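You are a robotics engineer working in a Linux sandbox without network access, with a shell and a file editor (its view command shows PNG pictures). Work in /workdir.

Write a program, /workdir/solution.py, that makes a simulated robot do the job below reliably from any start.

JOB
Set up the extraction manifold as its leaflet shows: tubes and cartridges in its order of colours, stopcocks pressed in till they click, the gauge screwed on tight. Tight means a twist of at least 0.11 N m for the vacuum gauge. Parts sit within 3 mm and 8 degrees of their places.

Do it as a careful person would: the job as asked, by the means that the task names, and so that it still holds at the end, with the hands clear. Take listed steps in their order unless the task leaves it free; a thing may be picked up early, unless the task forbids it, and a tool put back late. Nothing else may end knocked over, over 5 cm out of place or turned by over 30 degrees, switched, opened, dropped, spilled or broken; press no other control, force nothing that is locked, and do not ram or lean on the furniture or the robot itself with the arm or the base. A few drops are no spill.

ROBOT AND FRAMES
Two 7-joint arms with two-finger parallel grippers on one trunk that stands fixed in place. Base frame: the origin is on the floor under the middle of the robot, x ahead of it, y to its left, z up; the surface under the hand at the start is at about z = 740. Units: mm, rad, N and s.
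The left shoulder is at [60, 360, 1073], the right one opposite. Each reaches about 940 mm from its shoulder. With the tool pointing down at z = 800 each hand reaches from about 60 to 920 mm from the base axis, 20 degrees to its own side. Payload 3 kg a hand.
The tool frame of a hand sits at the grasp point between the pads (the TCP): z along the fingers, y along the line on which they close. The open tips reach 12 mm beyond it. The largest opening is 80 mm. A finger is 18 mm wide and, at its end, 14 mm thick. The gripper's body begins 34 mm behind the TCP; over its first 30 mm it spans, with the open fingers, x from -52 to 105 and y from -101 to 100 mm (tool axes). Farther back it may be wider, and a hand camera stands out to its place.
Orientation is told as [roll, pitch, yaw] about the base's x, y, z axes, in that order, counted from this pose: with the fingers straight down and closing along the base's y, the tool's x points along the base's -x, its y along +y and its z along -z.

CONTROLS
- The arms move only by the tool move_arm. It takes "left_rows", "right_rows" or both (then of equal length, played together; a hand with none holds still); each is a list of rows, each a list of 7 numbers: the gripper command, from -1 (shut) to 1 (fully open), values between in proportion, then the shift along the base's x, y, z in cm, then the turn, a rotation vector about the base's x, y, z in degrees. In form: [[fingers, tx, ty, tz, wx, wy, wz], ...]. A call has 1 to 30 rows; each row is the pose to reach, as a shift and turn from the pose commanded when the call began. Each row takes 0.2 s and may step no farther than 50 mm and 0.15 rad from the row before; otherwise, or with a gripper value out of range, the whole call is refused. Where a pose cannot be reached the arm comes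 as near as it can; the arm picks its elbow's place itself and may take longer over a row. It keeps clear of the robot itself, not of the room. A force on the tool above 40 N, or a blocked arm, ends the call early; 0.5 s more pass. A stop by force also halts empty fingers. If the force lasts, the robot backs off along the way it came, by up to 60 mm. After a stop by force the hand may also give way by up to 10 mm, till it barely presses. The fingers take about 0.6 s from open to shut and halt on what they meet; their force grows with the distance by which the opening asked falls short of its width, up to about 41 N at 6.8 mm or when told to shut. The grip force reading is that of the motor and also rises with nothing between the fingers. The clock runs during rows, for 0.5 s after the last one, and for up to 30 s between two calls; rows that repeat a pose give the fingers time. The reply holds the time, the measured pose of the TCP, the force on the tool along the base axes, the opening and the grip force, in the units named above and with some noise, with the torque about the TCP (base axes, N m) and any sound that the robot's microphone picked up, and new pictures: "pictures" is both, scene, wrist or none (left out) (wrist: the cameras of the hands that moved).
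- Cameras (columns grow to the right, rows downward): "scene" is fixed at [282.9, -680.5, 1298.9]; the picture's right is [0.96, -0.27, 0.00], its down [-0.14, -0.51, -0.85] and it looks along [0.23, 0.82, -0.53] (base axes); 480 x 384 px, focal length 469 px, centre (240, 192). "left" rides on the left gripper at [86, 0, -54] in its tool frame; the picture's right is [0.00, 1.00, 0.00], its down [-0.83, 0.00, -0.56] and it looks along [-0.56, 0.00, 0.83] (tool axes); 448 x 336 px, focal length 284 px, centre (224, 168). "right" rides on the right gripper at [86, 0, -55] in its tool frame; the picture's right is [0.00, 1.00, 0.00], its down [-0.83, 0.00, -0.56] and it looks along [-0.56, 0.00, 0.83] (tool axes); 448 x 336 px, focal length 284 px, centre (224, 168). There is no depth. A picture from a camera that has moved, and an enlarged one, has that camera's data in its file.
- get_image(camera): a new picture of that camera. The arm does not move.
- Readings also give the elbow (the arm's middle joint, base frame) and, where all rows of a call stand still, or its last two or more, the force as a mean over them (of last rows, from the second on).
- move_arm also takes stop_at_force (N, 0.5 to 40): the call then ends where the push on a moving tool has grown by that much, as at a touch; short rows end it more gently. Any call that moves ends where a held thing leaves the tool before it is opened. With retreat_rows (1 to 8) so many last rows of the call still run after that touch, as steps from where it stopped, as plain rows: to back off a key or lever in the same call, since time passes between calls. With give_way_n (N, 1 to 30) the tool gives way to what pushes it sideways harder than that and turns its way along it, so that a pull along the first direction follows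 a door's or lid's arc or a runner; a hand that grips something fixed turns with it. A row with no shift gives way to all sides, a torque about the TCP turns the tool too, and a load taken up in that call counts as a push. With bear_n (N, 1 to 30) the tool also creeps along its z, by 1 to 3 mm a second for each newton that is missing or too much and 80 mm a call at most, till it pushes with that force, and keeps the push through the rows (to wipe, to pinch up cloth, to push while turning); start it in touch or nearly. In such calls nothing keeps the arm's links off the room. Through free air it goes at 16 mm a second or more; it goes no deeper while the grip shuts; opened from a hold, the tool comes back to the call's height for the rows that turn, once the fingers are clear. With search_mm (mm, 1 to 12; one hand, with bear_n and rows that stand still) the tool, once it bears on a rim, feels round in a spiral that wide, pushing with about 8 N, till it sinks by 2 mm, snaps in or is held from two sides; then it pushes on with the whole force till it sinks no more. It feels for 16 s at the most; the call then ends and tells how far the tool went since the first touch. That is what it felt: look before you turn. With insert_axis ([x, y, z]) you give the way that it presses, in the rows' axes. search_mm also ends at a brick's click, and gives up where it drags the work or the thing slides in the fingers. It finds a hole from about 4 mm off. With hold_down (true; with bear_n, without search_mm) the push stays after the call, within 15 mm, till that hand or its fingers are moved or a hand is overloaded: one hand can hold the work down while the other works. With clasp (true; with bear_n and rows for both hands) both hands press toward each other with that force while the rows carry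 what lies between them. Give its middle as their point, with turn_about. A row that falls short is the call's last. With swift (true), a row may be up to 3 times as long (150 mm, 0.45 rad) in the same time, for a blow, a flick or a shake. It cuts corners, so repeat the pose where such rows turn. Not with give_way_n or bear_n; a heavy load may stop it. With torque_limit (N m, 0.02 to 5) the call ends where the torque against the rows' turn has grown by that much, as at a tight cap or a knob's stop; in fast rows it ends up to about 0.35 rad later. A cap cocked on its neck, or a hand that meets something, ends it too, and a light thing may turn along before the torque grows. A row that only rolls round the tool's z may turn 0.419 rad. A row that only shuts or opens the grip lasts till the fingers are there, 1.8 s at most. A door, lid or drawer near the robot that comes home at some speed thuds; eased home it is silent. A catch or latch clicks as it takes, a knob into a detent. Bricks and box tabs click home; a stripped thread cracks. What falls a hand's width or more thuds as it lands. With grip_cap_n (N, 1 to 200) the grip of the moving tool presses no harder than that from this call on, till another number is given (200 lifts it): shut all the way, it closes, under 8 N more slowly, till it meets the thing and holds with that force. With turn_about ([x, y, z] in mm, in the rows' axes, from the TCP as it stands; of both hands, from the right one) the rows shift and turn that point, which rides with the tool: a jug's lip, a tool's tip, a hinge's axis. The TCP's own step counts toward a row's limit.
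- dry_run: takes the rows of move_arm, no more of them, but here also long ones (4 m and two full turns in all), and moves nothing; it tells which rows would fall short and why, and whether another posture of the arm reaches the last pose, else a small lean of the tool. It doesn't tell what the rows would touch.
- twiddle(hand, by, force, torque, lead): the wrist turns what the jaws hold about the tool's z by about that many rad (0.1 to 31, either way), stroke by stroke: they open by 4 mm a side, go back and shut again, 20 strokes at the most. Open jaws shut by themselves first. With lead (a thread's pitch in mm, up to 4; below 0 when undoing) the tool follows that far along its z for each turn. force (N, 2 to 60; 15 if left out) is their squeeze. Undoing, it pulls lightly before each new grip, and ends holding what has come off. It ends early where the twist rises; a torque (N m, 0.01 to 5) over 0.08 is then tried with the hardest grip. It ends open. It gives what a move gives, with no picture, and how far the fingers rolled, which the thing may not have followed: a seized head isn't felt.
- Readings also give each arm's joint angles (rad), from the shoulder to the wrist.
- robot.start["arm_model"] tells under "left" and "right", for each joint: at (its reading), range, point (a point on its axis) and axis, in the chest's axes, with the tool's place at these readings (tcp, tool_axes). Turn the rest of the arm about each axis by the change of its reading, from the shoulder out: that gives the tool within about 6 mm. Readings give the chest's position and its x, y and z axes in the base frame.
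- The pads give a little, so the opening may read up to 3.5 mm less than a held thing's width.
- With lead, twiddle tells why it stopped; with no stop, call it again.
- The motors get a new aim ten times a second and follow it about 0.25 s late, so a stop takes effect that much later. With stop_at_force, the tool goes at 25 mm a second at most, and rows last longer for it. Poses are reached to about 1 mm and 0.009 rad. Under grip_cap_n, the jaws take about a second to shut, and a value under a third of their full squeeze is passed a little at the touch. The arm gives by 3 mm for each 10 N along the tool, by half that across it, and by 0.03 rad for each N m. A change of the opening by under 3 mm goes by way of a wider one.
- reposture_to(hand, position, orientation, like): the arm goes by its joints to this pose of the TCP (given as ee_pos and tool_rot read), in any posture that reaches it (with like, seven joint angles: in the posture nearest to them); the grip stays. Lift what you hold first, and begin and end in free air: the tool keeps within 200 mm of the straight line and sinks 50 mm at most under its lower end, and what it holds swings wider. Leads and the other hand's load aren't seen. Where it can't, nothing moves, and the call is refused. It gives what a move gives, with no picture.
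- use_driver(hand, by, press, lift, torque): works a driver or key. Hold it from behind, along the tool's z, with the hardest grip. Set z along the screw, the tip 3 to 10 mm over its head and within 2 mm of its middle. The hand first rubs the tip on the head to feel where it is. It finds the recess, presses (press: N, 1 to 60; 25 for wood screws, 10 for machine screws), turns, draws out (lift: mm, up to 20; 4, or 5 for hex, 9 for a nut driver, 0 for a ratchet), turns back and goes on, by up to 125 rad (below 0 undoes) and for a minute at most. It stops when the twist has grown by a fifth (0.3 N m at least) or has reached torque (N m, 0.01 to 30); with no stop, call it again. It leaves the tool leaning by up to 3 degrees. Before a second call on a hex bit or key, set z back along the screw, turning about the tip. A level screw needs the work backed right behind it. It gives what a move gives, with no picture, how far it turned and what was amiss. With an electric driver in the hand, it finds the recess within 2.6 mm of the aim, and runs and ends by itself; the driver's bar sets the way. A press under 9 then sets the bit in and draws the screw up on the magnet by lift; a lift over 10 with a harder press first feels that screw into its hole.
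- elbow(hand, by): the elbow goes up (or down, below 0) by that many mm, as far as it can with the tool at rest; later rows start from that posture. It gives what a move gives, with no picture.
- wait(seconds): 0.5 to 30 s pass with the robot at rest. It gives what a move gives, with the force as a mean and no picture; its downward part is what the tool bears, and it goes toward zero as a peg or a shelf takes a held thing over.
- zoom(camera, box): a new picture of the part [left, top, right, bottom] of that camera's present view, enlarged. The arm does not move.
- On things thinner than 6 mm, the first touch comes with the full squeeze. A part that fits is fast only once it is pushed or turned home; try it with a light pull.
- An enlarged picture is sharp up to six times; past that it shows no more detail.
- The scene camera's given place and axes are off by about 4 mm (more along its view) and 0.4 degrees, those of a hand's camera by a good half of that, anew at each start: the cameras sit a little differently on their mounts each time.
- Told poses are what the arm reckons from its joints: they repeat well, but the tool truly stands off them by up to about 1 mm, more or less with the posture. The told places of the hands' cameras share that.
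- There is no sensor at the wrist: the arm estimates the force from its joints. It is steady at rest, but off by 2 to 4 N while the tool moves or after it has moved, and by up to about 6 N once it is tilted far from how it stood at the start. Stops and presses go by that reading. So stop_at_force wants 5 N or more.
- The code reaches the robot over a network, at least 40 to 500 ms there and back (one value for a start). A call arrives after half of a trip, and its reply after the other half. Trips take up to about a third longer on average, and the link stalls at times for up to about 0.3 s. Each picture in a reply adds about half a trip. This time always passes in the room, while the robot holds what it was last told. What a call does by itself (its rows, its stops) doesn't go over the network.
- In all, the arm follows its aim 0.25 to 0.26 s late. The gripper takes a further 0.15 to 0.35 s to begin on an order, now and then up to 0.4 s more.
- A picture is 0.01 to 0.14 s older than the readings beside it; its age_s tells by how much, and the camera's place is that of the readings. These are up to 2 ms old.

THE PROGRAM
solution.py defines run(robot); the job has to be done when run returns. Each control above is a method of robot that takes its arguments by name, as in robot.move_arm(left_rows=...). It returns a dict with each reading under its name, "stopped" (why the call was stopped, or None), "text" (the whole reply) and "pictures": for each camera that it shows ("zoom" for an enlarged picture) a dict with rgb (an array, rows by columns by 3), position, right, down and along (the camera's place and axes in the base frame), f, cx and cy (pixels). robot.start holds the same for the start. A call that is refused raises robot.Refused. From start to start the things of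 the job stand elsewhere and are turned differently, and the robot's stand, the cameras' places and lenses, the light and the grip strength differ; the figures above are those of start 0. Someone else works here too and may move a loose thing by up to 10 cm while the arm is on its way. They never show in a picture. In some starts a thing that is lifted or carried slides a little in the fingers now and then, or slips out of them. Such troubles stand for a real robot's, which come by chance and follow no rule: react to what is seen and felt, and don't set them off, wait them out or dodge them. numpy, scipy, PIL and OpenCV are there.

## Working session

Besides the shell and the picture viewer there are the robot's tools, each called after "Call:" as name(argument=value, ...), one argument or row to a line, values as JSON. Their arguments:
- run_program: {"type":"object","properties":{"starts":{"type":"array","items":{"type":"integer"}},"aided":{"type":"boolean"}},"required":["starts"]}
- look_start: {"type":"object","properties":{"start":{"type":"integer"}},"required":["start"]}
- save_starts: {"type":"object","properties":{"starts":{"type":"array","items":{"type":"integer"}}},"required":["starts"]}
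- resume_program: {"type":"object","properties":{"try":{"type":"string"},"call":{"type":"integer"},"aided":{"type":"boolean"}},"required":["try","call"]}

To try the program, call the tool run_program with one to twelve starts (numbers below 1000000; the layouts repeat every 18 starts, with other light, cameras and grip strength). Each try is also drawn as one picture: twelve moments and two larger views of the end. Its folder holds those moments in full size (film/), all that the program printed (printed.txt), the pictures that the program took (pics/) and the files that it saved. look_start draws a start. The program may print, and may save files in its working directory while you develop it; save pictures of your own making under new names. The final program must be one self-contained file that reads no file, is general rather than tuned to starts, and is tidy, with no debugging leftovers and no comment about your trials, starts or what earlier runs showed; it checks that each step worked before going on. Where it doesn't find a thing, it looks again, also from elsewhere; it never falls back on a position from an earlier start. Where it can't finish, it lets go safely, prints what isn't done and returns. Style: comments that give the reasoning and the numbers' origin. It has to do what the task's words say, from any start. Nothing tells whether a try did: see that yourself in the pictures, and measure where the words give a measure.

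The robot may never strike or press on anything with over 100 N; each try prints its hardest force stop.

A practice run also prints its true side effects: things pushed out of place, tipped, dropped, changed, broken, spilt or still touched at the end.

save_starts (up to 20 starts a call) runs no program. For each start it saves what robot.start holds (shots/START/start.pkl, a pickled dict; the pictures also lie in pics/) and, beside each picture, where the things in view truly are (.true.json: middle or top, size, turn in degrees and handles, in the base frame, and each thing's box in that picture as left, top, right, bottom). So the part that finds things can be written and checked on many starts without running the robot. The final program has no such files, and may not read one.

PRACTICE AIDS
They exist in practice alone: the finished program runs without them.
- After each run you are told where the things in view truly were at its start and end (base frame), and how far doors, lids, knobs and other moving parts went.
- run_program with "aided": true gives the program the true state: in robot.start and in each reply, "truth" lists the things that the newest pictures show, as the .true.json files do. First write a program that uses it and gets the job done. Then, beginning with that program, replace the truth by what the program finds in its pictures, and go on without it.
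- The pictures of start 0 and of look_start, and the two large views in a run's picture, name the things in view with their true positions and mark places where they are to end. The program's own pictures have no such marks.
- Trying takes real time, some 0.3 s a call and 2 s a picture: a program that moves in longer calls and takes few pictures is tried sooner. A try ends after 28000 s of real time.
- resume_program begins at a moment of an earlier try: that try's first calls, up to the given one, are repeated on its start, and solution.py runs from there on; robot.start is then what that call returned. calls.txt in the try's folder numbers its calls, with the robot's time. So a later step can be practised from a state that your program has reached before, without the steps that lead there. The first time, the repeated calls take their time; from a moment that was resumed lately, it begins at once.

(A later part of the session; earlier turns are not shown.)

```bash
cd /workdir; cat src/i_job.py
```

```text
# --------------------------------------------------------------------------------------------------
# The job, in the leaflet's order
# --------------------------------------------------------------------------------------------------

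TRIES = 8               # of each step
# Costs of plans. A plain grasp with room to spare costs 2; one with only 1.5 mm beside the fingers, 5 more.
EASY, SHIFTING = 6.0, 4.0


class Job:
    def __init__(self, robot):
        self.robot, self.bench = robot, Bench()
        self.mover = Mover(robot, self.bench)
        self.eyes = Eyes(self.bench, self.mover)
        self.hands = Hands(self.bench, self.mover, self.eyes)
        self.tight = False

    def attempt(self, step, *arguments):
        for again in range(TRIES):
            try:
                if again:
                    self.hands.recover()
                return step(*arguments)
            except Exception as trouble:            # a refused call or a failed fit is a trouble like any other
                print(f'Trouble: {trouble}.')
        raise Trouble(f'it went wrong {TRIES} times over')

    def do(self):
        """Goes through the leaflet's steps, and once more through those that the last look finds undone."""
        bench = self.bench
        self.eyes.survey()
        self.attempt(self.sink_carrier)
        for colour, y in zip(bench.order, PLACES):
            self.attempt(self.stand_tube, next(tube for tube in bench.tubes if tube.colour == colour), y)
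        self.attempt(self.close_lid)
        # The inner ports come first, while the hand can still get at them past the outer ones.
        inner_first = sorted(zip(bench.order, PLACES), key=lambda pair: abs(pair[1]))
        for _ in range(2):
            for colour, y in inner_first:
                if not self.stopcock_at(y):
                    self.attempt(self.press_stopcock, y)
            for colour, y in inner_first:
                cartridge = next(part for part in bench.cartridges if part.colour == colour)
                if not cartridge.placed:
                    self.attempt(self.plug_cartridge, cartridge, y)
            self.attempt(self.click_again)
            if not bench.gauge.placed:
                self.attempt(self.set_gauge)
                self.attempt(self.tighten_gauge)
            self.review()
            if not self.undone():
                break

    def sink_carrier(self):
        """It is held by its 14 mm post, and stands 11 mm up in the tank."""
        carrier, tank = self.bench.carrier, self.bench.tank
        self.eyes.find(carrier)
        self.eyes.inspect(tank)
        seat = Seat(spun(tank.T @ pose(11 * Z), 180), TANK_TOP - 11)
        arm, place = self.hands.pick(carrier, seat)
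        self.hands.put(arm, place, seat, 110)

    def stand_tube(self, tube, y):
        """Only when they close across the tank do the fingers pass its rim. They let go 3 mm short."""
        carrier, hands = self.bench.carrier, self.hands
        self.eyes.find(tube)
        if not tube.upright:
            self.clear_round_tank()
            self.rack_tube(tube, BLOCK_PLACES)
        y *= np.sign(carrier.T[:3, 1] @ self.bench.tank.T[:3, 1])
        seat = Seat(spun(carrier.T @ pose((0, y, 3.6)), 180), TANK_TOP - 14.6, 3)
        if np.linalg.norm((tube.T - seat.poses[0])[:3, 3]) < 3.5:          # it has fallen into its own hole
            return hands.check(tube, seat.poses[0])
        if hands.plan(tube, seat).cost > EASY:
            self.rack_tube(tube, BLOCK_PLACES[:1])
        hands.put(*hands.pick(tube, seat), seat)

    def rack_tube(self, tube, holes):
        """Stands a tube in the empty block: one that has fallen, or one that the other hand must take over."""
        tray = self.bench.tray.T
        seat = Seat([spun(tray @ pose(hole), 15) for hole in holes], 30, force=10)
        self.hands.put(*self.fetch([tube], seat), seat)
        tube.T, tube.placed = pose(tube.T[:3, 3], tray[:3, :3]), False

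    def shift_cost(self, part, room=None):
        return self.hands.plan(part, room=room).cost

    def hemmed_in(self):
        """The parts that are hard to get at beside the built-up manifold. The hand is at ease 150 mm from it."""
        bench = self.bench
        parts = [part for part in bench.scattered() if part not in bench.aboard()]
        away = bench.aboard() if apart(bench.tank.T, bench.home) > 10 else []
        later = bench.room([*away, *parts, *[bench.lid] * (not bench.lid.placed)], finished=True)
        near = [part for part in parts if from_tank(bench.home, part.middle) < 150]
        return [part for part in near if self.shift_cost(part, later) > EASY]

    def clear_round_tank(self):
        """Shifts those parts, with the tank drawn away from them if need be, and brings the tank home again."""
        bench = self.bench
        self.eyes.look_for(bench.parts)
        for _ in bench.scattered():
            parts = self.hemmed_in()
            if not parts:
                break
            self.free(min(parts, key=self.shift_cost), True)
        if apart(bench.tank.T, bench.home) > 10:
            self.move_tank(bench.home)

    def make_room(self, part):
        """Slides the tank away from a part. The tray lets it go 220 mm to the left, the racks 70 mm to the right."""
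        bench, costs = self.bench, []
        room = bench.room(bench.aboard())
        bare = bench.room([*bench.aboard(), *bench.scattered()])
        places = np.array([bench.tank.T] + [bench.home @ pose(y * Y) for y in (220, 170, 120, -70)])
        for place in places:
            beside = Room(bare.solids + [solid.at(place) for solid in MANIFOLD_BULK], bare.floors)
            tools = np.linspace(bench.tank.T, place, 8) @ PIPE_HOLD
            efforts = [self.shift_cost(other) for other in self.in_way(place)]
            efforts.append(min(strain(arm, tools[-1:], room)[0] for arm in self.mover.arms) / 5)
            costs.append(self.shift_cost(part, beside) + sum(efforts))
            if (room.relief(4).rise(tools, HAND) > 0).any():
                costs[-1] = np.inf
        best = np.argmax(costs <= min(costs) + 1)           # the longer moves free other parts as well
        if best:
            self.move_tank(places[best])

    def in_way(self, place):
        """The loose parts that are in the tank's way to this place."""
        bench, way = self.bench, (place - self.bench.tank.T)[:3, 3]
        return [part for part in bench.parts if part.T is not None and part not in bench.aboard()
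                and swept(bench.tank.solids(), way, carry(part.T, part.skin))]

    def move_tank(self, place):
        """Moves the tank with all that is in it, after clearing its way."""
        bench = self.bench
        bench.berth = place
        for part in sorted(self.in_way(place), key=self.shift_cost):
            self.hands.shift(part)
        self.hands.drag(place)

    def free(self, part, movable=False, seat=None):
        """Shifts a part to a clear spot, and before it what keeps the hand from it: other parts, or the tank."""
        bench = self.bench
        for _ in range(4):
            cost = self.shift_cost(part)
            if cost < EASY:
                break
            near = {other: self.shift_cost(other) for other in bench.scattered()
                    if other is not part and np.linalg.norm(other.middle - part.middle) < 130}
            near = {other: effort + np.linalg.norm(other.middle - part.middle) / 50
                    for other, effort in near.items() if effort < 2 * EASY}
            if near and self.shift_cost(part, bench.room([part, *near])) + 2 < cost:
                left = {other: min(self.shift_cost(part, bench.room([part, other])), 30) for other in near}
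                self.hands.shift(min(near, key=lambda other: near[other] + left[other]))
            elif movable and self.shift_cost(part, bench.room([part, *near, *bench.aboard()])) + 2 < cost:
                self.make_room(part)
                movable = False
            else:
                break
        self.hands.shift(part, seat)

    def fetch(self, parts, seat):
        """Picks up the handiest of these lying parts so that it can be stood on the seat."""
        hands = self.hands
        costs = [hands.plan(part, seat).cost for part in parts]
        part = parts[int(np.argmin(costs))]
        if min(costs) > EASY + 2:
            shifts = [self.shift_cost(part) for part in parts]
            if min(costs) == np.inf or min(costs) > min(shifts) + SHIFTING:
                part = parts[int(np.argmin(shifts))]
                self.free(part, seat=seat)
        return hands.pick(part, seat)

    def close_lid(self):
        lid, tank = self.bench.lid, self.bench.tank
        self.eyes.find(lid)
        # With one edge caught on the rim, its middle stays half of the plug's depth too high.
        seat = Seat(spun(tank.T @ pose((TANK_TOP - PLUG) * Z), 180), PLUG, force=10, leeway=PLUG / 2 - 0.8)
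        arm, place = self.hands.pick(lid, seat)
        self.hands.insert(arm, place, seat)
        self.hands.let_go(arm)
        self.hands.check(lid, place)

    def port(self, y):
        """Where a stopcock sits at this y of the tank, with its handle to the front as the leaflet shows."""
        lid, front = self.bench.lid.T, self.bench.tank.T[:3, 0]
        return lid @ pose(R=about(Z, 0 if lid[:3, 0] @ front > 0 else 180)) @ pose((0, y, LID_TOP), about(Z, 180))

    def stopcock_at(self, y):
        return next((part for part in self.bench.stopcocks
                     if part.placed and np.linalg.norm((part.T - self.port(y))[:3, 3]) < 10), None)

    def unclicked(self):
        """How many of the stopcocks in the lid have, by ear, not clicked in or come loose again."""
        return sum(part.placed for part in self.bench.stopcocks) - sum(arm.clicks for arm in self.mover.arms)

    def press_stopcock(self, y):
        """Stands a stopcock loosely in an outer port, takes it anew from above, and presses it home.

        Once it has clicked it no longer turns, and the way it lay decides where its handle points in
        the first grasp. Let go 4 mm short, it drops into the port without a click.
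        """
        bench, hands = self.bench, self.hands
        self.clear_round_tank()
        loose = [part for part in bench.stopcocks if part.T is not None and not part.placed]
        if not loose:
            raise Trouble('no loose stopcock is to be seen')
        stopcock = next((part for part in loose if part.upright), None)
        if not stopcock:
            outer = [self.port(end) for end in ((y,) if abs(y) == PLACES[0] else (PLACES[0], PLACES[-1]))]
            seat = Seat([spun(port, 15) for port in outer], 8.8, 4, 13)
            arm, place = self.fetch(loose, seat)
            stopcock = arm.load
            hands.insert(arm, place, seat)
            hands.let_go(arm)
            stopcock.T = shifted(place, Z)
        seat = Seat(self.port(y), 8.8, force=13)
        arm, place = hands.pick(stopcock, seat)
        clicks = arm.clicks
        hands.insert(arm, place, seat)
        if arm.clicks == clicks:
            hands.lower(arm, shifted(stopcock.T, -6 * Z), 20, 1.5)
        hands.let_go(arm)
        hands.check(stopcock, place, arm)
        if self.unclicked() > 0:
            hands.press(carry(stopcock.T, 25 * Z))

    def plug_cartridge(self, cartridge, y):
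        """Its tip goes 10 mm into the stopcock, till its shoulder bears."""
        self.eyes.find(cartridge)
        self.clear_round_tank()
        stopcock = self.stopcock_at(y)
        seat = Seat(spun(stopcock.T @ pose(25 * Z), 15), 9.8, force=14, socket=stopcock)
        self.hands.put(*self.fetch([cartridge], seat), seat)

    def click_again(self):
        """A push from the side can pop a stopcock out of its catch; one on its cartridge clicks it back in."""
        for cartridge in self.bench.cartridges:
            if self.unclicked() > 0:
                self.hands.press(carry(cartridge.T, 66 * Z))

    def set_gauge(self):
        """Its neck drops 6 mm over the valve's stud before the thread takes."""
        gauge = self.bench.gauge
        self.eyes.find(gauge)
        self.clear_round_tank()
        seat = Seat(spun(self.bench.tank.T @ pose((0, -143, 76)), 15), 6)
        arm, place = self.fetch([gauge], seat)
        self.hands.put(arm, place, seat)

    def tighten_gauge(self):
        """Turns it 40 degrees at a time, which is all that the hand can swing beside the tank.

        The thread is 4 turns long. The pads slip at 0.3 N m, so 0.2 leaves a margin on either side.
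        """
        gauge, room = self.bench.gauge, self.bench.room([self.bench.gauge])
        # The two ends of a stroke, with the camera away from the tank.
        ends = poses(carry(gauge.T, 34 * Z), self.bench.tank.T[:3, :3] @ turned('Z', (110, 70)) @ DOWN)
        arm = min(self.mover.arms, key=lambda hand: strain(hand, ends, room).sum())
        self.mover.travel(arm, shifted(ends[0], 50 * Z), 50)
        if arm.move(ends[0], step=5, stop_at_force=10, grip_cap_n=200):
            raise Trouble('the fingers met something on their way down to the gauge')
        stops = 0
        for stroke in range(60):
            arm.move(shifted(ends[0], -min(stroke / 9, 4) * Z), opening=48)
            arm.note(self.robot.twiddle(hand=arm.name, by=0.7, force=15, torque=0.2, lead=1))
            stops = stops + 1 if 'rose to the torque' in (arm.reply['stopped'] or '') else 0
            if stops == 2:          # a second stroke confirms that it was the gauge that resisted
                break
        arm.move(shifted(arm.tool, 60 * Z), step=15, opening=50)
        self.tight = stops == 2
        if not self.tight:
            raise Trouble('the gauge does not come tight')

    def review(self):
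        """Looks at the manifold from the front, for parts that later work has knocked off or raised."""
        bench = self.bench
        arm = self.mover.vantage(carry(bench.tank.T, 180 * Z), 280, unit((0.85, 0, -0.5)))
        for part in (*bench.stopcocks, *bench.cartridges):
            try:
                self.eyes.inspect(part, arm)
            except Trouble as trouble:
                print(f'Trouble: {trouble}.')
        for part in bench.cartridges:
            if part.placed and part.T[2, 3] > self.port(0)[2, 3] + 25 + 2.5:
                self.hands.press(carry(part.T, 66 * Z))

    def undone(self):
        return ([part.name for part in self.bench.parts if not part.placed]
                + ['clicking every stopcock in'] * (self.unclicked() > 0) + ['tightening the gauge'] * (not self.tight))

    def withdraw(self):
        """Lays down what a hand still holds, and takes the hands up and clear."""
        for arm in self.mover.arms:
            try:
                if arm.load:
                    self.hands.set_down(arm, shifted(arm.load.source, Z))
                self.mover.soar(arm)
            except (Trouble, self.robot.Refused) as trouble:
                print(f'Trouble: {trouble}.')


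def run(robot):
    job = Job(robot)
    try:
        job.do()
    except Exception as trouble:
        print(f'Stopping: {trouble}.')
    job.withdraw()
    print(f'Not done: {", ".join(job.undone())}.' if job.undone() else 'The manifold is set up.')
```

```bash
cd /workdir; cat src/d_arm.py src/e_bench.py
```

```text
# --------------------------------------------------------------------------------------------------
# An arm: its hand's bulk, its reach, its moves and its camera
# --------------------------------------------------------------------------------------------------

# The hand camera in the tool frame, as told; its axes are right, down and along.
MOUNT = pose((86, 0, -54.5), axes((-0.5625, 0, 0.8268), Y))
POSTURE = np.array([0.3, 0.0, 0.0, 2.0, 0.0, 1.2, 0.0])        # elbow up, all joints far from their ends


def fingers(gap):
    """Pad, slanted shank and root of both fingers, in the tool frame."""
    solids = []
    for side in (-1, 1):
        for x, inner, outer, z in ((9, 0, 15, (-5.5, 12.2)), (10, 7, 21, (-15, -5.5)), (10.5, 10, 26.5, (-34, -15))):
            solids.append(box((-x, x), (side * (gap / 2 + inner), side * (gap / 2 + outer)), z))
    return solids


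def finger_skin(gap):
    """Points on both fingers. The shank slants out from 16 to 26.5 mm and is set back behind the pad."""
    points = []
    for z in (12.2, 9, 6, 3, 0, -3, -5.5, -6, -9, -12, -15, -19, -23, -28, -34):
        half, inner, outer = (9, 0, 15) if z >= -5.5 else (10.5, 7, np.interp(-z, (5.5, 23), (16, 26.5)))
        grid = np.stack(np.meshgrid(np.linspace(-half, half, 7), np.linspace(inner, outer, 6) + gap / 2, z), -1)
        points += [grid.reshape(-1, 3)] if z > 12 else [grid[[0, -1]].reshape(-1, 3), grid[:, [0, -1]].reshape(-1, 3)]
    points = np.concatenate(points)
    return np.concatenate([points, points * (1, -1, 1)])


def finger_edges(gap):
    """Those edges of the dark finger ends that the hand's own camera sees."""
    shape = Shape()
    for side in (-1, 1):
        y = side * (gap / 2 + np.array([2.0, 2.5, 7.5, 8.4, 9.0, 9.72]))
        shape.line((8.75, y[5], -5), (8.75, y[5], 7), -side * Y, DARK, step=0.6)
        shape.line((7.3, y[1], 11.09), (7.3, y[4], 11.09), -Z, DARK, step=0.5)
        shape.line((-8.75, y[0], -5.4), (-8.75, y[2], -5.4), Z, DARK, step=0.5)
        shape.line((-7.5, y[3], -5.4), (7.5, y[3], -5.4), -side * Y, DARK, step=1)
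    return shape


# The rest of the hand, measured in pictures that one hand took of the other: its body, the box at its
# side, the camera and its stalk, then the flange, the guiding grip and the wrist.
HAND = np.concatenate([solid.skin(step) for solid, step in (
    (box((-19, 19), (-102, 102), (-60, -34)), 9), (box((-32, 32), (-104, 104), (-112, -60)), 13),
    (box((-53, -30), (-18, 18), (-82, -44)), 9), (Solid(pose((95.5, 0, -66.5), MOUNT[:3, :3]), (12.5, 14, 12.5)), 9),
    (rod((30, 0, -95), (85, 0, -72), 8), 10), (rod((0, 0, -110), (0, 0, -170), 46), 18),
    (rod((0, 0, -135), (-66, 66, -135), 26), 18), (rod((0, 0, -170), (0, 0, -280), 62), 22))])


class Trouble(Exception):
    """A step did not go as planned."""


class Arm:
    def __init__(self, robot, name):
        self.robot, self.name, self.side = robot, name, 1 if name == 'left' else -1
        model = robot.start['arm_model'][name]
        chest = pose(robot.start['chest position'], np.transpose(robot.start['chest axes']))
        self.model_joints, self.limits = np.array(model['at']), np.array(model['range'])
        self.pivots, self.hinges = carry(chest, model['point']), np.array(model['axis']) @ chest[:3, :3].T
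        self.model_tool = chest @ pose(model['tcp'], np.transpose(model['tool_axes']))
        self.length = self.stretch(POSTURE + np.outer(np.linspace(-2, 0, 41), np.eye(7)[3])).max()
        self.mount, self.white = MOUNT, np.full(3, 210.0)
        self.lens = robot.start['pictures'][name]
        self.opening = 80.0
        self.load, self.grip = None, None       # what the hand holds, and that thing's pose in the tool frame
        self.balked = []                        # tool poses that the arm has failed to get to
        self.clicks = 0                         # stopcocks heard to snap in, less those heard to pop loose
        self.note(robot.start)

    def note(self, reply):
        """Takes in the robot's reply."""
        self.reply = reply
        turn = Rotation.from_euler('xyz', reply[self.name + '_tool_rot']).as_matrix()
        self.tool = pose(reply[self.name + '_ee_pos'], turn @ DOWN)
        self.joints = np.array(reply[self.name + '_joint angles'])
        self.gap = reply[self.name + '_finger_gap']
        self.listen(reply)
        if self.load:
            self.load.T = self.tool @ self.grip
            if self.gap < 3 or 'left the tool' in (reply['stopped'] or ''):         # the thinnest hold reads 6
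                thing, self.load = self.load, None
                thing.lose()
                raise Trouble(f'the {thing.name} slipped out of the fingers')

    def listen(self, reply):
        sounds = re.findall(r'\w+', ' '.join(re.findall(r'^heard.*', reply['text'], re.MULTILINE)))
        self.clicks += sounds.count('snap') - sounds.count('pop')
        return reply

    def kinematics(self, joints):
        """Tool poses, Jacobians, and the joints' places and axes, for rows of joint angles."""
        T = np.tile(np.eye(4), (len(joints), 1, 1))
        hinges, pivots = [], []
        for k in range(7):
            hinges.append(T[:, :3, :3] @ self.hinges[k])
            pivots.append(T[:, :3, :3] @ self.pivots[k] + T[:, :3, 3])
            step = np.tile(np.eye(4), (len(joints), 1, 1))
            step[:, :3, :3] = Rotation.from_rotvec(
                np.outer(joints[:, k] - self.model_joints[k], self.hinges[k])).as_matrix()
            step[:, :3, 3] = self.pivots[k] - step[:, :3, :3] @ self.pivots[k]
            T = T @ step
        T = T @ self.model_tool
        hinges, pivots = np.stack(hinges, 2), np.stack(pivots, 2)
        return T, np.concatenate([np.cross(hinges, T[:, :3, 3:] - pivots, axis=1), 300 * hinges], 1), pivots, hinges

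    def stretch(self, joints):
        """How far the wrist is from the shoulder."""
        pivots = self.kinematics(joints)[2]
        return np.linalg.norm(pivots[:, :, 5] - pivots[:, :, 1], axis=1)

    def solve(self, goals, seed=POSTURE):
        """Joint angles for these tool poses, and how far each set stays from the joints' ends (rad).

        Damped least squares, with a radian counted as 300 mm. The last joint turns freely and is
        brought into its range at the end. The stretched arm is an end too, 150 mm short of it
        counting as a radian. Where a pose is out of reach the margin is negative.
        """
        goals = np.asarray(goals)
        joints = np.broadcast_to(seed, (len(goals), 7)).copy()
        low, high = self.limits[:6].T
        for k in range(40):
            T, J = self.kinematics(joints)[:2]
            turn = Rotation.from_matrix(goals[:, :3, :3] @ T[:, :3, :3].transpose(0, 2, 1)).as_rotvec()
            miss = np.concatenate([goals[:, :3, 3] - T[:, :3, 3], 300 * turn], 1)
            ease = np.zeros_like(joints)
            if k < 30:
                ease[:, :6] = (np.maximum(low + 0.5 - joints[:, :6], 0) - np.maximum(joints[:, :6] - high + 0.5, 0)) / 2
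                ease[:, 2] -= 0.1 * joints[:, 2]
            rest = miss - np.einsum('nij,nj->ni', J, ease)
            push = np.linalg.solve(J @ J.transpose(0, 2, 1) + 20.0 ** 2 * np.eye(6), rest[..., None])
            step = ease + (J.transpose(0, 2, 1) @ push)[..., 0]
            joints += step / np.maximum(np.abs(step[:, :6]).max(1, keepdims=True) / 0.3, 1)
            joints[:, :6] = np.clip(joints[:, :6], low, high)
        middle = self.limits[6].mean()
        joints[:, 6] = middle + wrapped(joints[:, 6] - middle, 2 * np.pi)
        margin = np.minimum(joints - self.limits[:, 0], self.limits[:, 1] - joints).min(1)
        margin = np.minimum(margin, (self.length - self.stretch(joints)) / 150)
        return joints, np.where(np.linalg.norm(miss, axis=1) < 1, margin, -1.0)

    def forearm(self, joints):
        """Points along the underside of the forearm, from the wrist on, for rows of joint angles.

        It is 65 mm in radius. Its last half has a cheek of 45 mm radius that stands 85 mm toward the other arm.
        """
        _, _, pivots, hinges = self.kinematics(joints)
        wrist, elbow, outward = (v[:, None, None] for v in (pivots[..., 5], pivots[..., 3], self.side * hinges[..., 5]))
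        middle = wrist + np.linspace(0, 1, 16)[:, None, None] * (elbow - wrist)
        under = unit([-Z, X - Z, -X - Z, Y - Z, -Y - Z, X, Y, -X, -Y])
        cheek = middle[:, :9] - 85 * outward
        return np.concatenate([middle + 65 * under, cheek + 45 * under], 1).reshape(len(joints), -1, 3)

    def lift_elbow(self):
        """The arm picks its elbow's place itself and may let it sink to one side, but the plans count on a high one."""
        planned, actual = self.kinematics(np.r_[self.solve([self.tool])[0], [self.joints]])[2][:, 2, 3]
        if planned > actual + 20:
            self.note(self.robot.elbow(hand=self.name, by=float(planned - actual)))

    def rows(self, poses):
        """Rows to these poses, counted from where the tool stands."""
        return [[self.opening / 40 - 1, *(T[:3, 3] - self.tool[:3, 3]) / 10,
                 *np.degrees(rotvec(T[:3, :3] @ self.tool[:3, :3].T))] for T in poses]

    def move(self, *goals, step=45.0, opening=None, hold=0, **options):
        """Straight moves through the goals. Returns why the arm was stopped, or None."""
        if opening is not None:
            self.opening = float(min(opening, 80))
        poses, last = [], self.tool
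        for goal in goals:
            shift, turn = goal[:3, 3] - last[:3, 3], rotvec(goal[:3, :3] @ last[:3, :3].T)
            count = int(max(np.linalg.norm(shift) / step, np.linalg.norm(turn) / 0.135)) + 1
            poses += [nudged(last, np.r_[shift, np.degrees(turn)] * k / count, last[:3, 3])
                      for k in range(1, count + 1)]
            last = goal
        poses += [last] * hold
        # 23 rows turn by less than half a turn, which keeps the rotation vectors unambiguous.
        for k in range(0, len(poses), 23):
            self.note(self.robot.move_arm(**{self.name + '_rows': self.rows(poses[k:k + 23])}, **options))
            if self.reply['stopped']:
                return self.reply['stopped']
        return None

    def swing(self, goal, joints):
        """Goes by the joints, in free air."""
        turn = Rotation.from_matrix(goal[:3, :3] @ DOWN).as_euler('xyz')
        self.note(self.robot.reposture_to(hand=self.name, position=goal[:3, 3].tolist(), orientation=turn.tolist(),
                                          like=joints.tolist()))

    def off(self, goal):
        return apart(self.tool, goal)

    def calibrate(self, pictures):
        """Finds how the camera truly sits on its mount from where it shows the open fingers."""
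        views = [View(picture, MOUNT, np.full(3, np.percentile(picture['rgb'], 95))) for picture in pictures]
        T, _ = fit(finger_edges(self.gap), pose(), views, 7, (3, 3, 3, 0.25, 0.25, 0.25), pivot=MOUNT[:3, 3], rounds=4)
        self.mount = inverse(T) @ MOUNT

    def view(self, picture):
        return View(picture, self.tool @ self.mount, self.white, [s.at(self.tool) for s in fingers(self.gap)])

    def picture(self):
        return self.listen(self.robot.get_image(camera=self.name))['pictures'][self.name]

    def look(self, points=None):
        """A picture from this hand, enlarged to the points if there are any."""
        if points is None:
            return self.view(self.picture())
        size = np.array(self.lens['rgb'].shape[1::-1], float)
        pixels = self.view(self.lens).pixels(points)
        half = size / 2 * np.clip((np.ptp(pixels, axis=0) / size).max(), 1 / 6, 1)      # sharp up to six times
        middle = np.clip((pixels.max(0) + pixels.min(0)) / 2, half, size - half)
        zoom = self.robot.zoom(camera=self.name, box=np.r_[middle - half, middle + half].tolist())
        return self.view(self.listen(zoom)['pictures']['zoom'])


# --------------------------------------------------------------------------------------------------
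# What stands on the bench, and how a hand gets to it
# --------------------------------------------------------------------------------------------------

# For the parts that may lie on their side: the barrel's radius, the stretch of it that the pads may
# hold, and where along it they should be for the part to be stood up.
BARRELS = {'stopcock': (7.0, (0, 25), (18, 23)), 'cartridge': (7.8, (0, 64), (42, 52)),
           'tube': (8.0, (0, 100), (78, 92))}


class Thing:
    def __init__(self, kind, shape, colour=None):
        self.kind, self.shape, self.colour = kind, shape, colour
        self.name = f'{colour} {kind}' if colour else kind
        self.T = None                   # its pose, as long as that is known
        self.last = None                # where it was when it was lost
        self.source = None              # the pose from which it was last lifted
        self.placed = False
        self.propped = False            # whether it has come to rest tilted, on or against something
        self.slender = kind in BARRELS
        self.bulk = TANK_BULK if shape is TANK else shape.solids
        self.skin = np.concatenate([solid.skin(2.5 if self.slender else 8) for solid in self.bulk])
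        # The point on its axis about which it is looked for and turned: the middle of what shows best.
        self.core = Z * {'stopcock': 12.5, 'cartridge': 39, 'tube': 75, 'carrier': 53}.get(kind, 0)

    @property
    def upright(self):
        return angle(self.T[:3, 2], Z) < 25

    @property
    def from_hole(self):
        return self.slender and self.source is not None and angle(self.source[:3, 2], Z) < 25

    @property
    def middle(self):
        return carry(self.T, self.core)

    def points(self, margin=0.0):
        """Points that enclose it with a margin."""
        return np.concatenate([carry(self.T, self.skin) + margin * way for way in (X, Y, Z, -X, -Y, -Z)])

    def solids(self):
        return [] if self.T is None else [solid.at(self.T) for solid in self.bulk]

    def attitudes(self):
        """How it may be turned after a fall, in steps of 12 degrees: anyhow if it is slender, else tipped a little."""
        tips = [about(about(Z, way) @ X, tilt) for tilt in range(0, 181 if self.slender else 37, 12)
                for way in np.arange(0, 360, 12 / max(np.sin(np.radians(tilt)), 0.01))]
        if not self.slender:
            return [tip @ self.T[:3, :3] for tip in tips]
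        return [tip @ about(Z, roll) for tip in tips for roll in range(0, 360, 360 if self.colour else 60)]

    def lose(self):
        if self.T is not None:
            self.T, self.last, self.placed, self.propped = None, self.middle, False, False


class Room:
    """The obstacles and the floors under them as they stand at one moment."""

    def __init__(self, solids, floors):
        self.solids, self.floors, self.reliefs = solids, floors, {}

    def relief(self, margin, over_floor=None):
        """The heights with a margin. Over the floors it may be another one, and beside them it is between the two."""
< truncated lines 284-328 >
...n [self.tray] + [part for part in loose if self.ground(part.middle) > TABLE]:
            thing.T = change @ thing.T
        self.home, self.berth = change @ self.home, change @ self.berth

    def coloured(self):
        """The solids of all known things that have strong colours."""
        return [solid for thing in (self.leaflet, *self.tubes, *self.stopcocks, *self.cartridges)
                for solid in thing.solids()] + self.tank.solids()[1:]

    def scattered(self):
        """The small parts that are known to lie about."""
        return [part for part in self.parts if part.T is not None and not part.placed
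                and (part is self.gauge or part.slender and not part.upright)]

    def ground(self, points):
        """The height of what a part would lie on at these points: table, tray, rim or the closed lid."""
        heights = np.full(np.shape(points)[:-1], TABLE)
        for solid in self.tray.solids()[:5] + self.lid.solids()[:self.lid.placed]:
            enter, leave = solid.span(points * (X + Y), Z)
            heights = np.where(enter < leave, np.maximum(heights, leave), heights)
        return heights

    def level(self, points, axis=None):
        """Whether the ground is equally high under the points."""
        return np.ptp(self.ground(points), axis=axis) < 1

    def resting(self, part, T):
        """The pose of a lying part once it has sunk and tipped until its middle is as low as the ground allows."""
        rods = [solid for solid in part.bulk if solid.round]
        stations = np.concatenate([solid.T[2, 3] + solid.half[2] * np.linspace(-1, 1, 12) for solid in rods])
        balance = (stations.min() + stations.max()) / 2
        middle, way = carry(T, balance * Z), unit(T[:3, 2] * (X + Y))
        ground = self.ground(middle + np.outer(stations - balance, way))
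        ground[ground > self.ground(middle) + 10] = TABLE           # beside the lid, not on it
        slopes = np.radians(np.arange(-40, 40.1, 0.4))
        least = ground + np.repeat([solid.half[0] for solid in rods], 12)
        heights = (least - np.outer(slopes, stations - balance)).max(1)
        k = (heights + 0.01 * np.abs(slopes)).argmin()
        R = about(np.cross(way, Z), np.degrees(slopes[k] - np.arcsin(T[2, 2]))) @ T[:3, :3]
        return pose(np.r_[middle[:2], heights[k]] - balance * R[:, 2], R)

    def lying_poses(self, part, point):
        """The ways in which a slender part may lie at this point.

        A stopcock rolls till its handle touches, 16 degrees under the level, on either side.
        """
        for yaw, roll in itertools.product(range(0, 360, 10), (74, -74) if part.kind == 'stopcock' else (0,)):
            R = about(Z, yaw) @ about(Y, 90) @ about(Z, roll)
            yield self.resting(part, pose(point - R @ part.core, R))


def from_tank(T, point):
    """How far a hand that reaches down to the point is from the tank, if that stands in this pose."""
    return min(solid.distance(carry(inverse(T), point + 60 * Z)) for solid in TANK_BULK)


def swept(solids, way, points):
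    """Whether solids that go along this way run into the points, or come within 3 mm of them."""
    spans = (solid.grown(margin).span(points, -way) for solid in solids for margin in (0, 3))
    return any(((0 < enter) & (enter < leave) & (enter < 1)).any() for enter, leave in spans)


class Grasps:
    """Ways to take a thing: tool poses, the thing's pose in the tool once the pads have squared it up,
    the widths that the fingers must pass and that they shut on, and a cost for each way."""

    def __init__(self, tools, grips, widths, shut, costs):
        self.tools, self.grips, self.widths, self.shut, self.costs = (
            tools, grips, *np.broadcast_arrays(widths, shut, costs))

    def __len__(self):
        return len(self.tools)

    def ranks(self):
        """The numbers of those that can be made, the cheapest first."""
        return np.argsort(self.costs)[:np.isfinite(self.costs).sum()]

    def __getitem__(self, which):
        return Grasps(self.tools[which], self.grips[which], self.widths[which], self.shut[which], self.costs[which])


def poses(places, turns):
    T = np.tile(np.eye(4), (len(turns), 1, 1))
    T[:, :3, 3], T[:, :3, :3] = places, turns
    return T


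def turned(order, *degrees):
    return Rotation.from_euler(order, np.column_stack(degrees), degrees=True).as_matrix()


def spun(T, step):
    """The pose, turned about its own z in these steps."""
    return T @ poses(0, turned('Z', np.arange(0, 360, step)))


# How a standing thing is held: the TCP's height on it, how far the hand may lean back and forth, and the
# thing's width at each of the hand's yaws (at 0 the fingers close along its y). The first yaw is the
# steadiest. The pads stay over a stopcock's handle, and the camera must still see the gauge's dial.
HOLDS = {'carrier': (108, (-25, 25), {90: 14, 0: 14}), 'lid': (35.5, (-25, 25), {0: 14, 90: 42}),
         'stopcock': (25, (-8, 8), {90: 14}), 'tube': (99, (-15, 15), dict.fromkeys(range(90, 270, 30), 16)),
         'gauge': (33, (-15, 25), dict.fromkeys(range(0, 180, 15), 40))}
# The tank is held by the 12 mm pipe to its valve. At this lean the hand passes both wall and valve by 4 mm.
PIPE_HOLD = pose((0, -115, 66), about(X, 39) @ about(Z, 90) @ DOWN) @ pose(-3.35 * Z)


def top_grasps(thing):
    """Grasps from above on a standing thing."""
    height, (least, most), widths = HOLDS[thing.kind]
    yaw, width, lean = np.transpose([(yaw + flip, width, lean) for yaw, width in widths.items() for flip in (0, 180)
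                                     for lean in (0, -8, 8, -15, 15, -25, 25) if least <= lean <= most])
    local = poses(height * Z, turned('ZY', yaw, lean) @ DOWN)
    costs = np.abs(lean) / 10 + 3 * (yaw % 180 != yaw[0]) * (thing.kind != 'gauge')
    # A tube is round, so however it is taken, its x is from then on counted along the pads' way.
    held = poses(height * Z, turned('ZY', 0 * yaw + 90, lean) @ DOWN) if thing.kind == 'tube' else local
    return Grasps(thing.T @ local, np.linalg.inv(held), width, width, costs)


PAD = box((-9.5, 9.5), (-99, 99), (-6, 12.7))           # all that lies between the pads, with 0.5 mm to spare
FINGER = box((-9.5, 9.5), (-99, 99), (-34, 12.7))


def side_grasps(thing, to_stand, settings):
    """Grasps on a lying part: fit to stand it up with, or else just to shift it with.

    A grasp is skewed about the upright, leans toward the part's top, has a station along the part and
    goes aside of it, is rolled about it, stays short of the full depth, and may be turned round. In a
    skewed one the part swings square to the pads as they shut, unless they meet its two ends.
    """
    radius, stretch, _ = BARRELS[thing.kind]
    skew, lean, station, aside, roll, short, flip = settings.T
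    skew, flip = skew.clip(-90, 90), 180 * (flip > 0)
    axis = thing.T[:3, 2]
    across = unit(np.cross(Z, axis))
    lying = np.column_stack([axis, across, np.cross(axis, across)])
    # The pad is 18 by 17.7 mm with its middle 3.35 mm past the TCP. Its lowest corner goes 5.5 mm under the axis.
    height = 9 * np.abs(np.sin(np.radians(lean))) + 8.85 * np.cos(np.radians(lean)) - 5.5 + short

    def tools(skews, asides):
        rolled = lying @ turned('ZX', skews, roll)
        turns = rolled @ turned('YZ', lean, flip) @ DOWN
        middle = station[:, None] * axis + asides[:, None] * rolled[..., 0] + height[:, None] * rolled[..., 2]
        return poses(thing.T[:3, 3] + middle - 3.35 * turns[..., 2], turns)

    taken, grips = tools(skew, aside), np.linalg.inv(tools(0 * skew, 0 * aside)) @ thing.T
    # The fingers are centred on all that they must pass on their way down.
    low, high = np.zeros((2, len(taken)))
    for points in np.array_split(thing.skin, 12):           # in lots, to spare memory
        skin = riding(np.linalg.inv(taken) @ thing.T, points)
        enter, leave = FINGER.span(skin, -taken[:, None, 2, :3] * (1, 0, 1))
        passed = np.where((enter < leave) & (leave > 0), skin[..., 1], 0)
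        low, high = np.minimum(low, passed.min(1)), np.maximum(high, passed.max(1))
    taken[:, :3, 3] += taken[:, :3, 1] * (low + high)[:, None] / 2
    ticks = np.arange(stretch[0] + 0.5, stretch[1])[:, None] * Z
    inside = [-PAD.distance(riding(T, ticks)) for T in (grips, np.linalg.inv(taken) @ thing.T)]
    held = (np.array(inside) > 0.5).sum(2).min(0)           # mm of the barrel between the pads
    costs = np.abs(roll) / 10 + short / 2 + np.abs(aside) / 6 + np.maximum(13 - held, 0) / 3
    sound = held >= 7
    if to_stand:
        squared = riding(grips, thing.skin)
        sound &= ~((PAD.distance(squared) < 0) & (np.abs(squared[..., 1]) > radius + 0.3)).any(1)
        costs += np.abs(skew) / 6 + np.abs(lean - 40) / 20          # the more it leans, the less the hand tilts later
    else:
        costs += np.abs(skew) / 25 + np.abs(lean) / 40 + np.abs(station - np.mean(stretch)) / 15
    if thing.kind != 'stopcock':
        # A long part shoots out of pads that meet it askew at an end. It is taken well within its
        # barrel, or else by both ends with its axis safely inside the pads.
        within = np.abs(station - np.mean(stretch)) < np.ptp(stretch) / 2 - 8 - 0.35 * np.abs(skew)
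        sound &= (np.abs(skew) < 45) & within | (np.abs(skew) > 86) & (inside[1].min(1) > 3)
    return Grasps(taken, grips, high - low, 2 * radius, np.where(sound, costs, np.inf))


def fingers_free(relief, tools, gaps):
    free, gaps = np.zeros(len(tools), bool), np.ceil(gaps)
    for gap in np.unique(gaps):
        free[gaps == gap] = relief.rise(tools[gaps == gap], finger_skin(gap)) < 0
    return free


SLACKS = (5.0, 3.0, 1.5, 0.7)           # mm to spare on either side of a finger; the arm misses a pose by up to 1


def roomy(room, grasps):
    """The grasps, opened as wide as the room allows and costing the more the tighter that is."""
    slacks = np.zeros(len(grasps))
    hopeful = np.flatnonzero(grasps.costs < np.inf)
    hopeful = hopeful[room.relief(SLACKS[-1], 0.8).rise(grasps.tools[hopeful], finger_skin(16)[::7]) < 0]
    hopeful = hopeful[room.relief(4).rise(grasps.tools[hopeful], HAND) < 0]
    for slack in SLACKS:
        left = hopeful[(slacks[hopeful] == 0) & (grasps.widths[hopeful] + 2 * slack <= 80)]
        for share in (1, 0.66, 0.33, 0):            # all along the fingers' way as they shut
            gaps = share * (grasps.widths[left] + 2 * slack) + (1 - share) * grasps.shut[left]
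            left = left[fingers_free(room.relief(slack, 0.8), grasps.tools[left], gaps)]
        slacks[left] = slack
    costs = np.where(slacks > 0, grasps.costs + 7.5 / np.maximum(slacks, SLACKS[-1]), np.inf)
    return Grasps(grasps.tools, grasps.grips, grasps.widths + 2 * slacks, grasps.shut, costs)


def lying_grasps(thing, to_stand, room, seed):
    """Random side grasps. In a tight spot few of them have room, so more are tried near the best of those."""
    _, stretch, stations = BARRELS[thing.kind]
    # For each setting its range, and the share of grasps that leave it at zero.
    if to_stand:        # with the camera over the tip, so that it shows the tip going in
        ranges = (-16, 16, 0.6), (-4, 48, 0), (*stations, 0), (0, 0, 0), (-18, 18, 0.5), (0, 3, 0.6), (0, 0, 0)
    else:               # a tenth each are square to the part and along it
        ranges = (-110, 110, 0.1), (-48, 48, 0.2), (*stretch, 0), (-6, 6, 0.5), (-18, 18, 0.5), (0, 3, 0.6), (-1, 1, 0)
    low, high, plain = np.transpose(ranges)
    random, size = np.random.default_rng(seed), (1200 if to_stand else 6000, 7)
    settings = random.uniform(low, high, size) * (random.random(size) >= plain)
    for _ in range(3):
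        grasps = roomy(room, side_grasps(thing, to_stand, settings))
        settings = settings[grasps.ranks()]
        if not len(settings) or grasps.costs.min() < 3.5:
            break
        steps = random.normal(0, (3, 6, 2, 1, 3, 0.7, 0), (1200, 7)) * (random.random((1200, 7)) < 0.6)
        settings = np.r_[settings[:600], np.clip(np.resize(settings[:20], steps.shape) + steps, low, high)]
    return grasps


def strain(arm, tools, room):
    """A cost for each tool pose: none where the arm is at ease and on its own side, infinite where it
    cannot take the pose, or not 40 mm above it, or not with its forearm clear."""
    if not len(tools):
        return np.zeros(0)
    joints, margin = arm.solve(tools)
    margin = np.minimum(margin, arm.solve(pose(40 * Z) @ tools, joints)[1])
    forearm = arm.forearm(joints)
    free, wide = ((room.relief(gap, 15).under(forearm) < forearm[..., 2]).all(1) for gap in (15, 40))
    # Reaching 75 degrees across, as seen from its shoulder, an arm meets the other one.
    ways = np.stack([tools[:, :3, 3], forearm[:, 0]]) - arm.pivots[1]
    across = np.degrees(np.arctan2(-arm.side * ways[..., 1], ways[..., 0])).max(0)
    # With the sixth joint near zero the fifth and the last one line up, and must spin for small moves.
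    twist = 3 * np.maximum(np.abs(joints[:, 4]) - 1.6, 0) + 4 * np.maximum(0.7 - joints[:, 5], 0)
    costs = 10 * np.maximum(0.4 - margin, 0) + np.maximum(across - 35, 0) / 15 + twist + 2 * ~wide
    for goal in arm.balked:
        costs += [5 * (apart(goal, tool) < 100) for tool in tools]
    return np.where(free & (margin > 0.06) & (np.abs(joints[:, 4]) < 2.2) & (across < 62), costs, np.inf)


def route(arm, goal, relief, points):
    """Tool poses that lead up, across and down to the goal, no higher than the relief demands.

    The tool turns as it would if the joints went straight to their goal, so that none runs into its
    end. If the arm cannot do that along a straight line, the tool also bends its way as they would
    have it. Returns None if the arm cannot follow either.
    """
    end = arm.solve([goal])[0][0]
    way = goal[:3, 3] - arm.tool[:3, 3]
    count = 4 * int(max(np.linalg.norm(way) / 44, np.abs(end - arm.joints)[[0, 4, 5, 6]].sum() / 0.2) + 1)
    shares = np.linspace(0, 1, count + 1)[:, None]
    joints = arm.joints + shares * (end - arm.joints)
    bent = arm.kinematics(joints)[0]
    straight = poses(arm.tool[:3, 3] + shares * way, bent[:, :3, :3])
    if arm.off(pose(arm.tool[:3, 3], goal[:3, :3])) < 60:
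        turn = rotvec(goal[:3, :3] @ arm.tool[:3, :3].T)
        straight[:, :3, :3] = Rotation.from_rotvec(shares * turn).as_matrix() @ arm.tool[:3, :3]
    for path in (straight, bent):
        path[0], path[-1] = arm.tool, goal
        rise = relief.rise(path, points)
        needed = maximum_filter1d(np.where(rise > 0, path[:, 2, 3] + rise, 0), 9)       # every fourth pose is a row
        heights = np.maximum(path[:, 2, 3], needed)
        path[:, 2, 3] = np.minimum(np.maximum.accumulate(heights), np.maximum.accumulate(heights[::-1])[::-1])
        if (arm.solve(path[4::4], joints[4::4])[1] > 0.01).all():
            return [*path[::4], goal]
    return None
```

```bash
cd /workdir; cat src/f_mover.py; cat tmp/t65.py; cat tmp/st.py
```

```text
# --------------------------------------------------------------------------------------------------
# Getting about: one arm works at a time, and the other one waits at its own side
# --------------------------------------------------------------------------------------------------

HIGH = 1130.0           # a tool at this height is clear of everything; the leaflet reaches to 1005


class Mover:
    def __init__(self, robot, bench):
        self.bench, self.arms, self.parked = bench, (Arm(robot, 'left'), Arm(robot, 'right')), set()

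    def glide(self, arm, goal, opening=None):
        """Takes the tool to a pose, from above and with 12 mm to spare on the way. Returns whether it got there."""
        points = [HAND, finger_skin(arm.gap), finger_skin(opening or arm.gap)]
        points = np.concatenate(points + ([carry(arm.grip, arm.load.skin)] if arm.load else []))
        path = route(arm, goal, self.bench.room([arm.load]).relief(12), points)
        if path and arm.move(*path, opening=opening):
            raise Trouble(f'the {arm.name} hand was stopped on its way: {arm.reply["stopped"]}')
        return arm.off(goal) < 8

    def soar(self, arm):
        arm.move(pose((*arm.tool[:2, 3], max(arm.tool[2, 3], HIGH)), arm.tool[:3, :3]))

    def retire(self, arm):
        """Takes the tool to its waiting place; if the joints are wound up for that, then by a swing in free air."""
        waiting = pose((330, 560 * arm.side, HIGH), DOWN)
        if not self.glide(arm, waiting):
            self.soar(arm)
            arm.swing(waiting, arm.solve([waiting])[0][0])
        arm.lift_elbow()

    def go(self, arm, goal, opening=None):
        """On a long, low way the elbow may sink till a joint is at its end. Then the arm starts afresh, higher up."""
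        if self.glide(arm, goal, opening):
            return
        self.retire(arm)
        self.glide(arm, shifted(goal, 200 * Z), opening)
        arm.lift_elbow()
        if not self.glide(arm, goal, opening):
            arm.balked.append(goal)
            raise Trouble(f'the {arm.name} hand cannot get where it should')

    def park(self, arm):
        if arm not in self.parked:
            self.retire(arm)
            self.parked.add(arm)

    def travel(self, arm, goal, opening=None):
        for other in self.arms:
            if other is not arm:
                self.park(other)
        self.parked.discard(arm)
        self.go(arm, goal, opening)
        arm.lift_elbow()

    def handiest(self, tools, room):
        """The arm that takes one of these tool poses most easily, and that pose."""
        costs = np.array([strain(arm, tools, room) + [arm.off(tool) / 200 for tool in tools] for arm in self.arms])
        if not np.isfinite(costs).any():
            raise Trouble('no hand can get there')
        which, k = np.unravel_index(costs.argmin(), costs.shape)
        return self.arms[which], tools[k]

    def vantage(self, point, distance, way=-Z):
        """Takes a camera to look at a point along that way; if something is in the hand's way, then leaning
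        forward from it or from farther off. Returns its arm."""
        room, points = self.bench.room(), np.concatenate([HAND, finger_skin(80)])
        for farther, lean in itertools.product((0, 80, 160), (0, 0.25, 0.5)):
            along = unit(way + lean * X)
            tools = spun(pose(point - (distance + farther) * along, axes(along, Y)), 30) @ inverse(MOUNT)
            try:
                arm, tool = self.handiest(tools[room.relief(20).rise(tools, points) < 0], room)
            except Trouble:
                continue
            self.travel(arm, tool)
            return arm
        raise Trouble('no hand can get there to look')
import sys; sys.path.insert(0,'/workdir/tmp')
from st import *
job,b=job_at('038',111,130); p=b.cartridges[0]
th,T0,T,V,A,S=load('runs/038_start111/v0152_locate.pkl'); p.T=T; b.stand_tank(b.home@pose(220*Y))
arm=job.mover.arms[0]; arm.tool=A[0][1]
pl=job.hands.plan(p,None,arm); g=pl.grasp; T2=g.tools[0]@g.grips[0]
print(pl.cost,g.widths,heading(T[:3,2]),heading(T2[:3,2]))
for X_ in (T,T2): print([round(s.distance(carry(X_,p.skin)).min(),1) for s in b.tray.solids()[5:]])
im=draw(V[0],[(p.shape,T),(p.shape,T2),(TRAY,b.tray.T)],2); save('a1',[im],1)
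import sys; sys.path.insert(0,'/workdir')
from dv import *
def job_at(run,st,n):
    s=pickle.load(open(f'/workdir/runs/{run}_start{st}/state{n:04d}.pkl','rb'))[0]
    job=Job(FakeRobot(pickle.load(open(f'/workdir/shots/{st%18}/start.pkl','rb')))); b=job.bench
    for t,x in zip([b.tray,b.leaflet,b.tank,*b.parts],s['things']): t.T,t.last,t.placed=x
    b.order,b.home,job.hands.seed=s['order'],s['home'],s['seed']; b.berth=b.home
    return job,b
```

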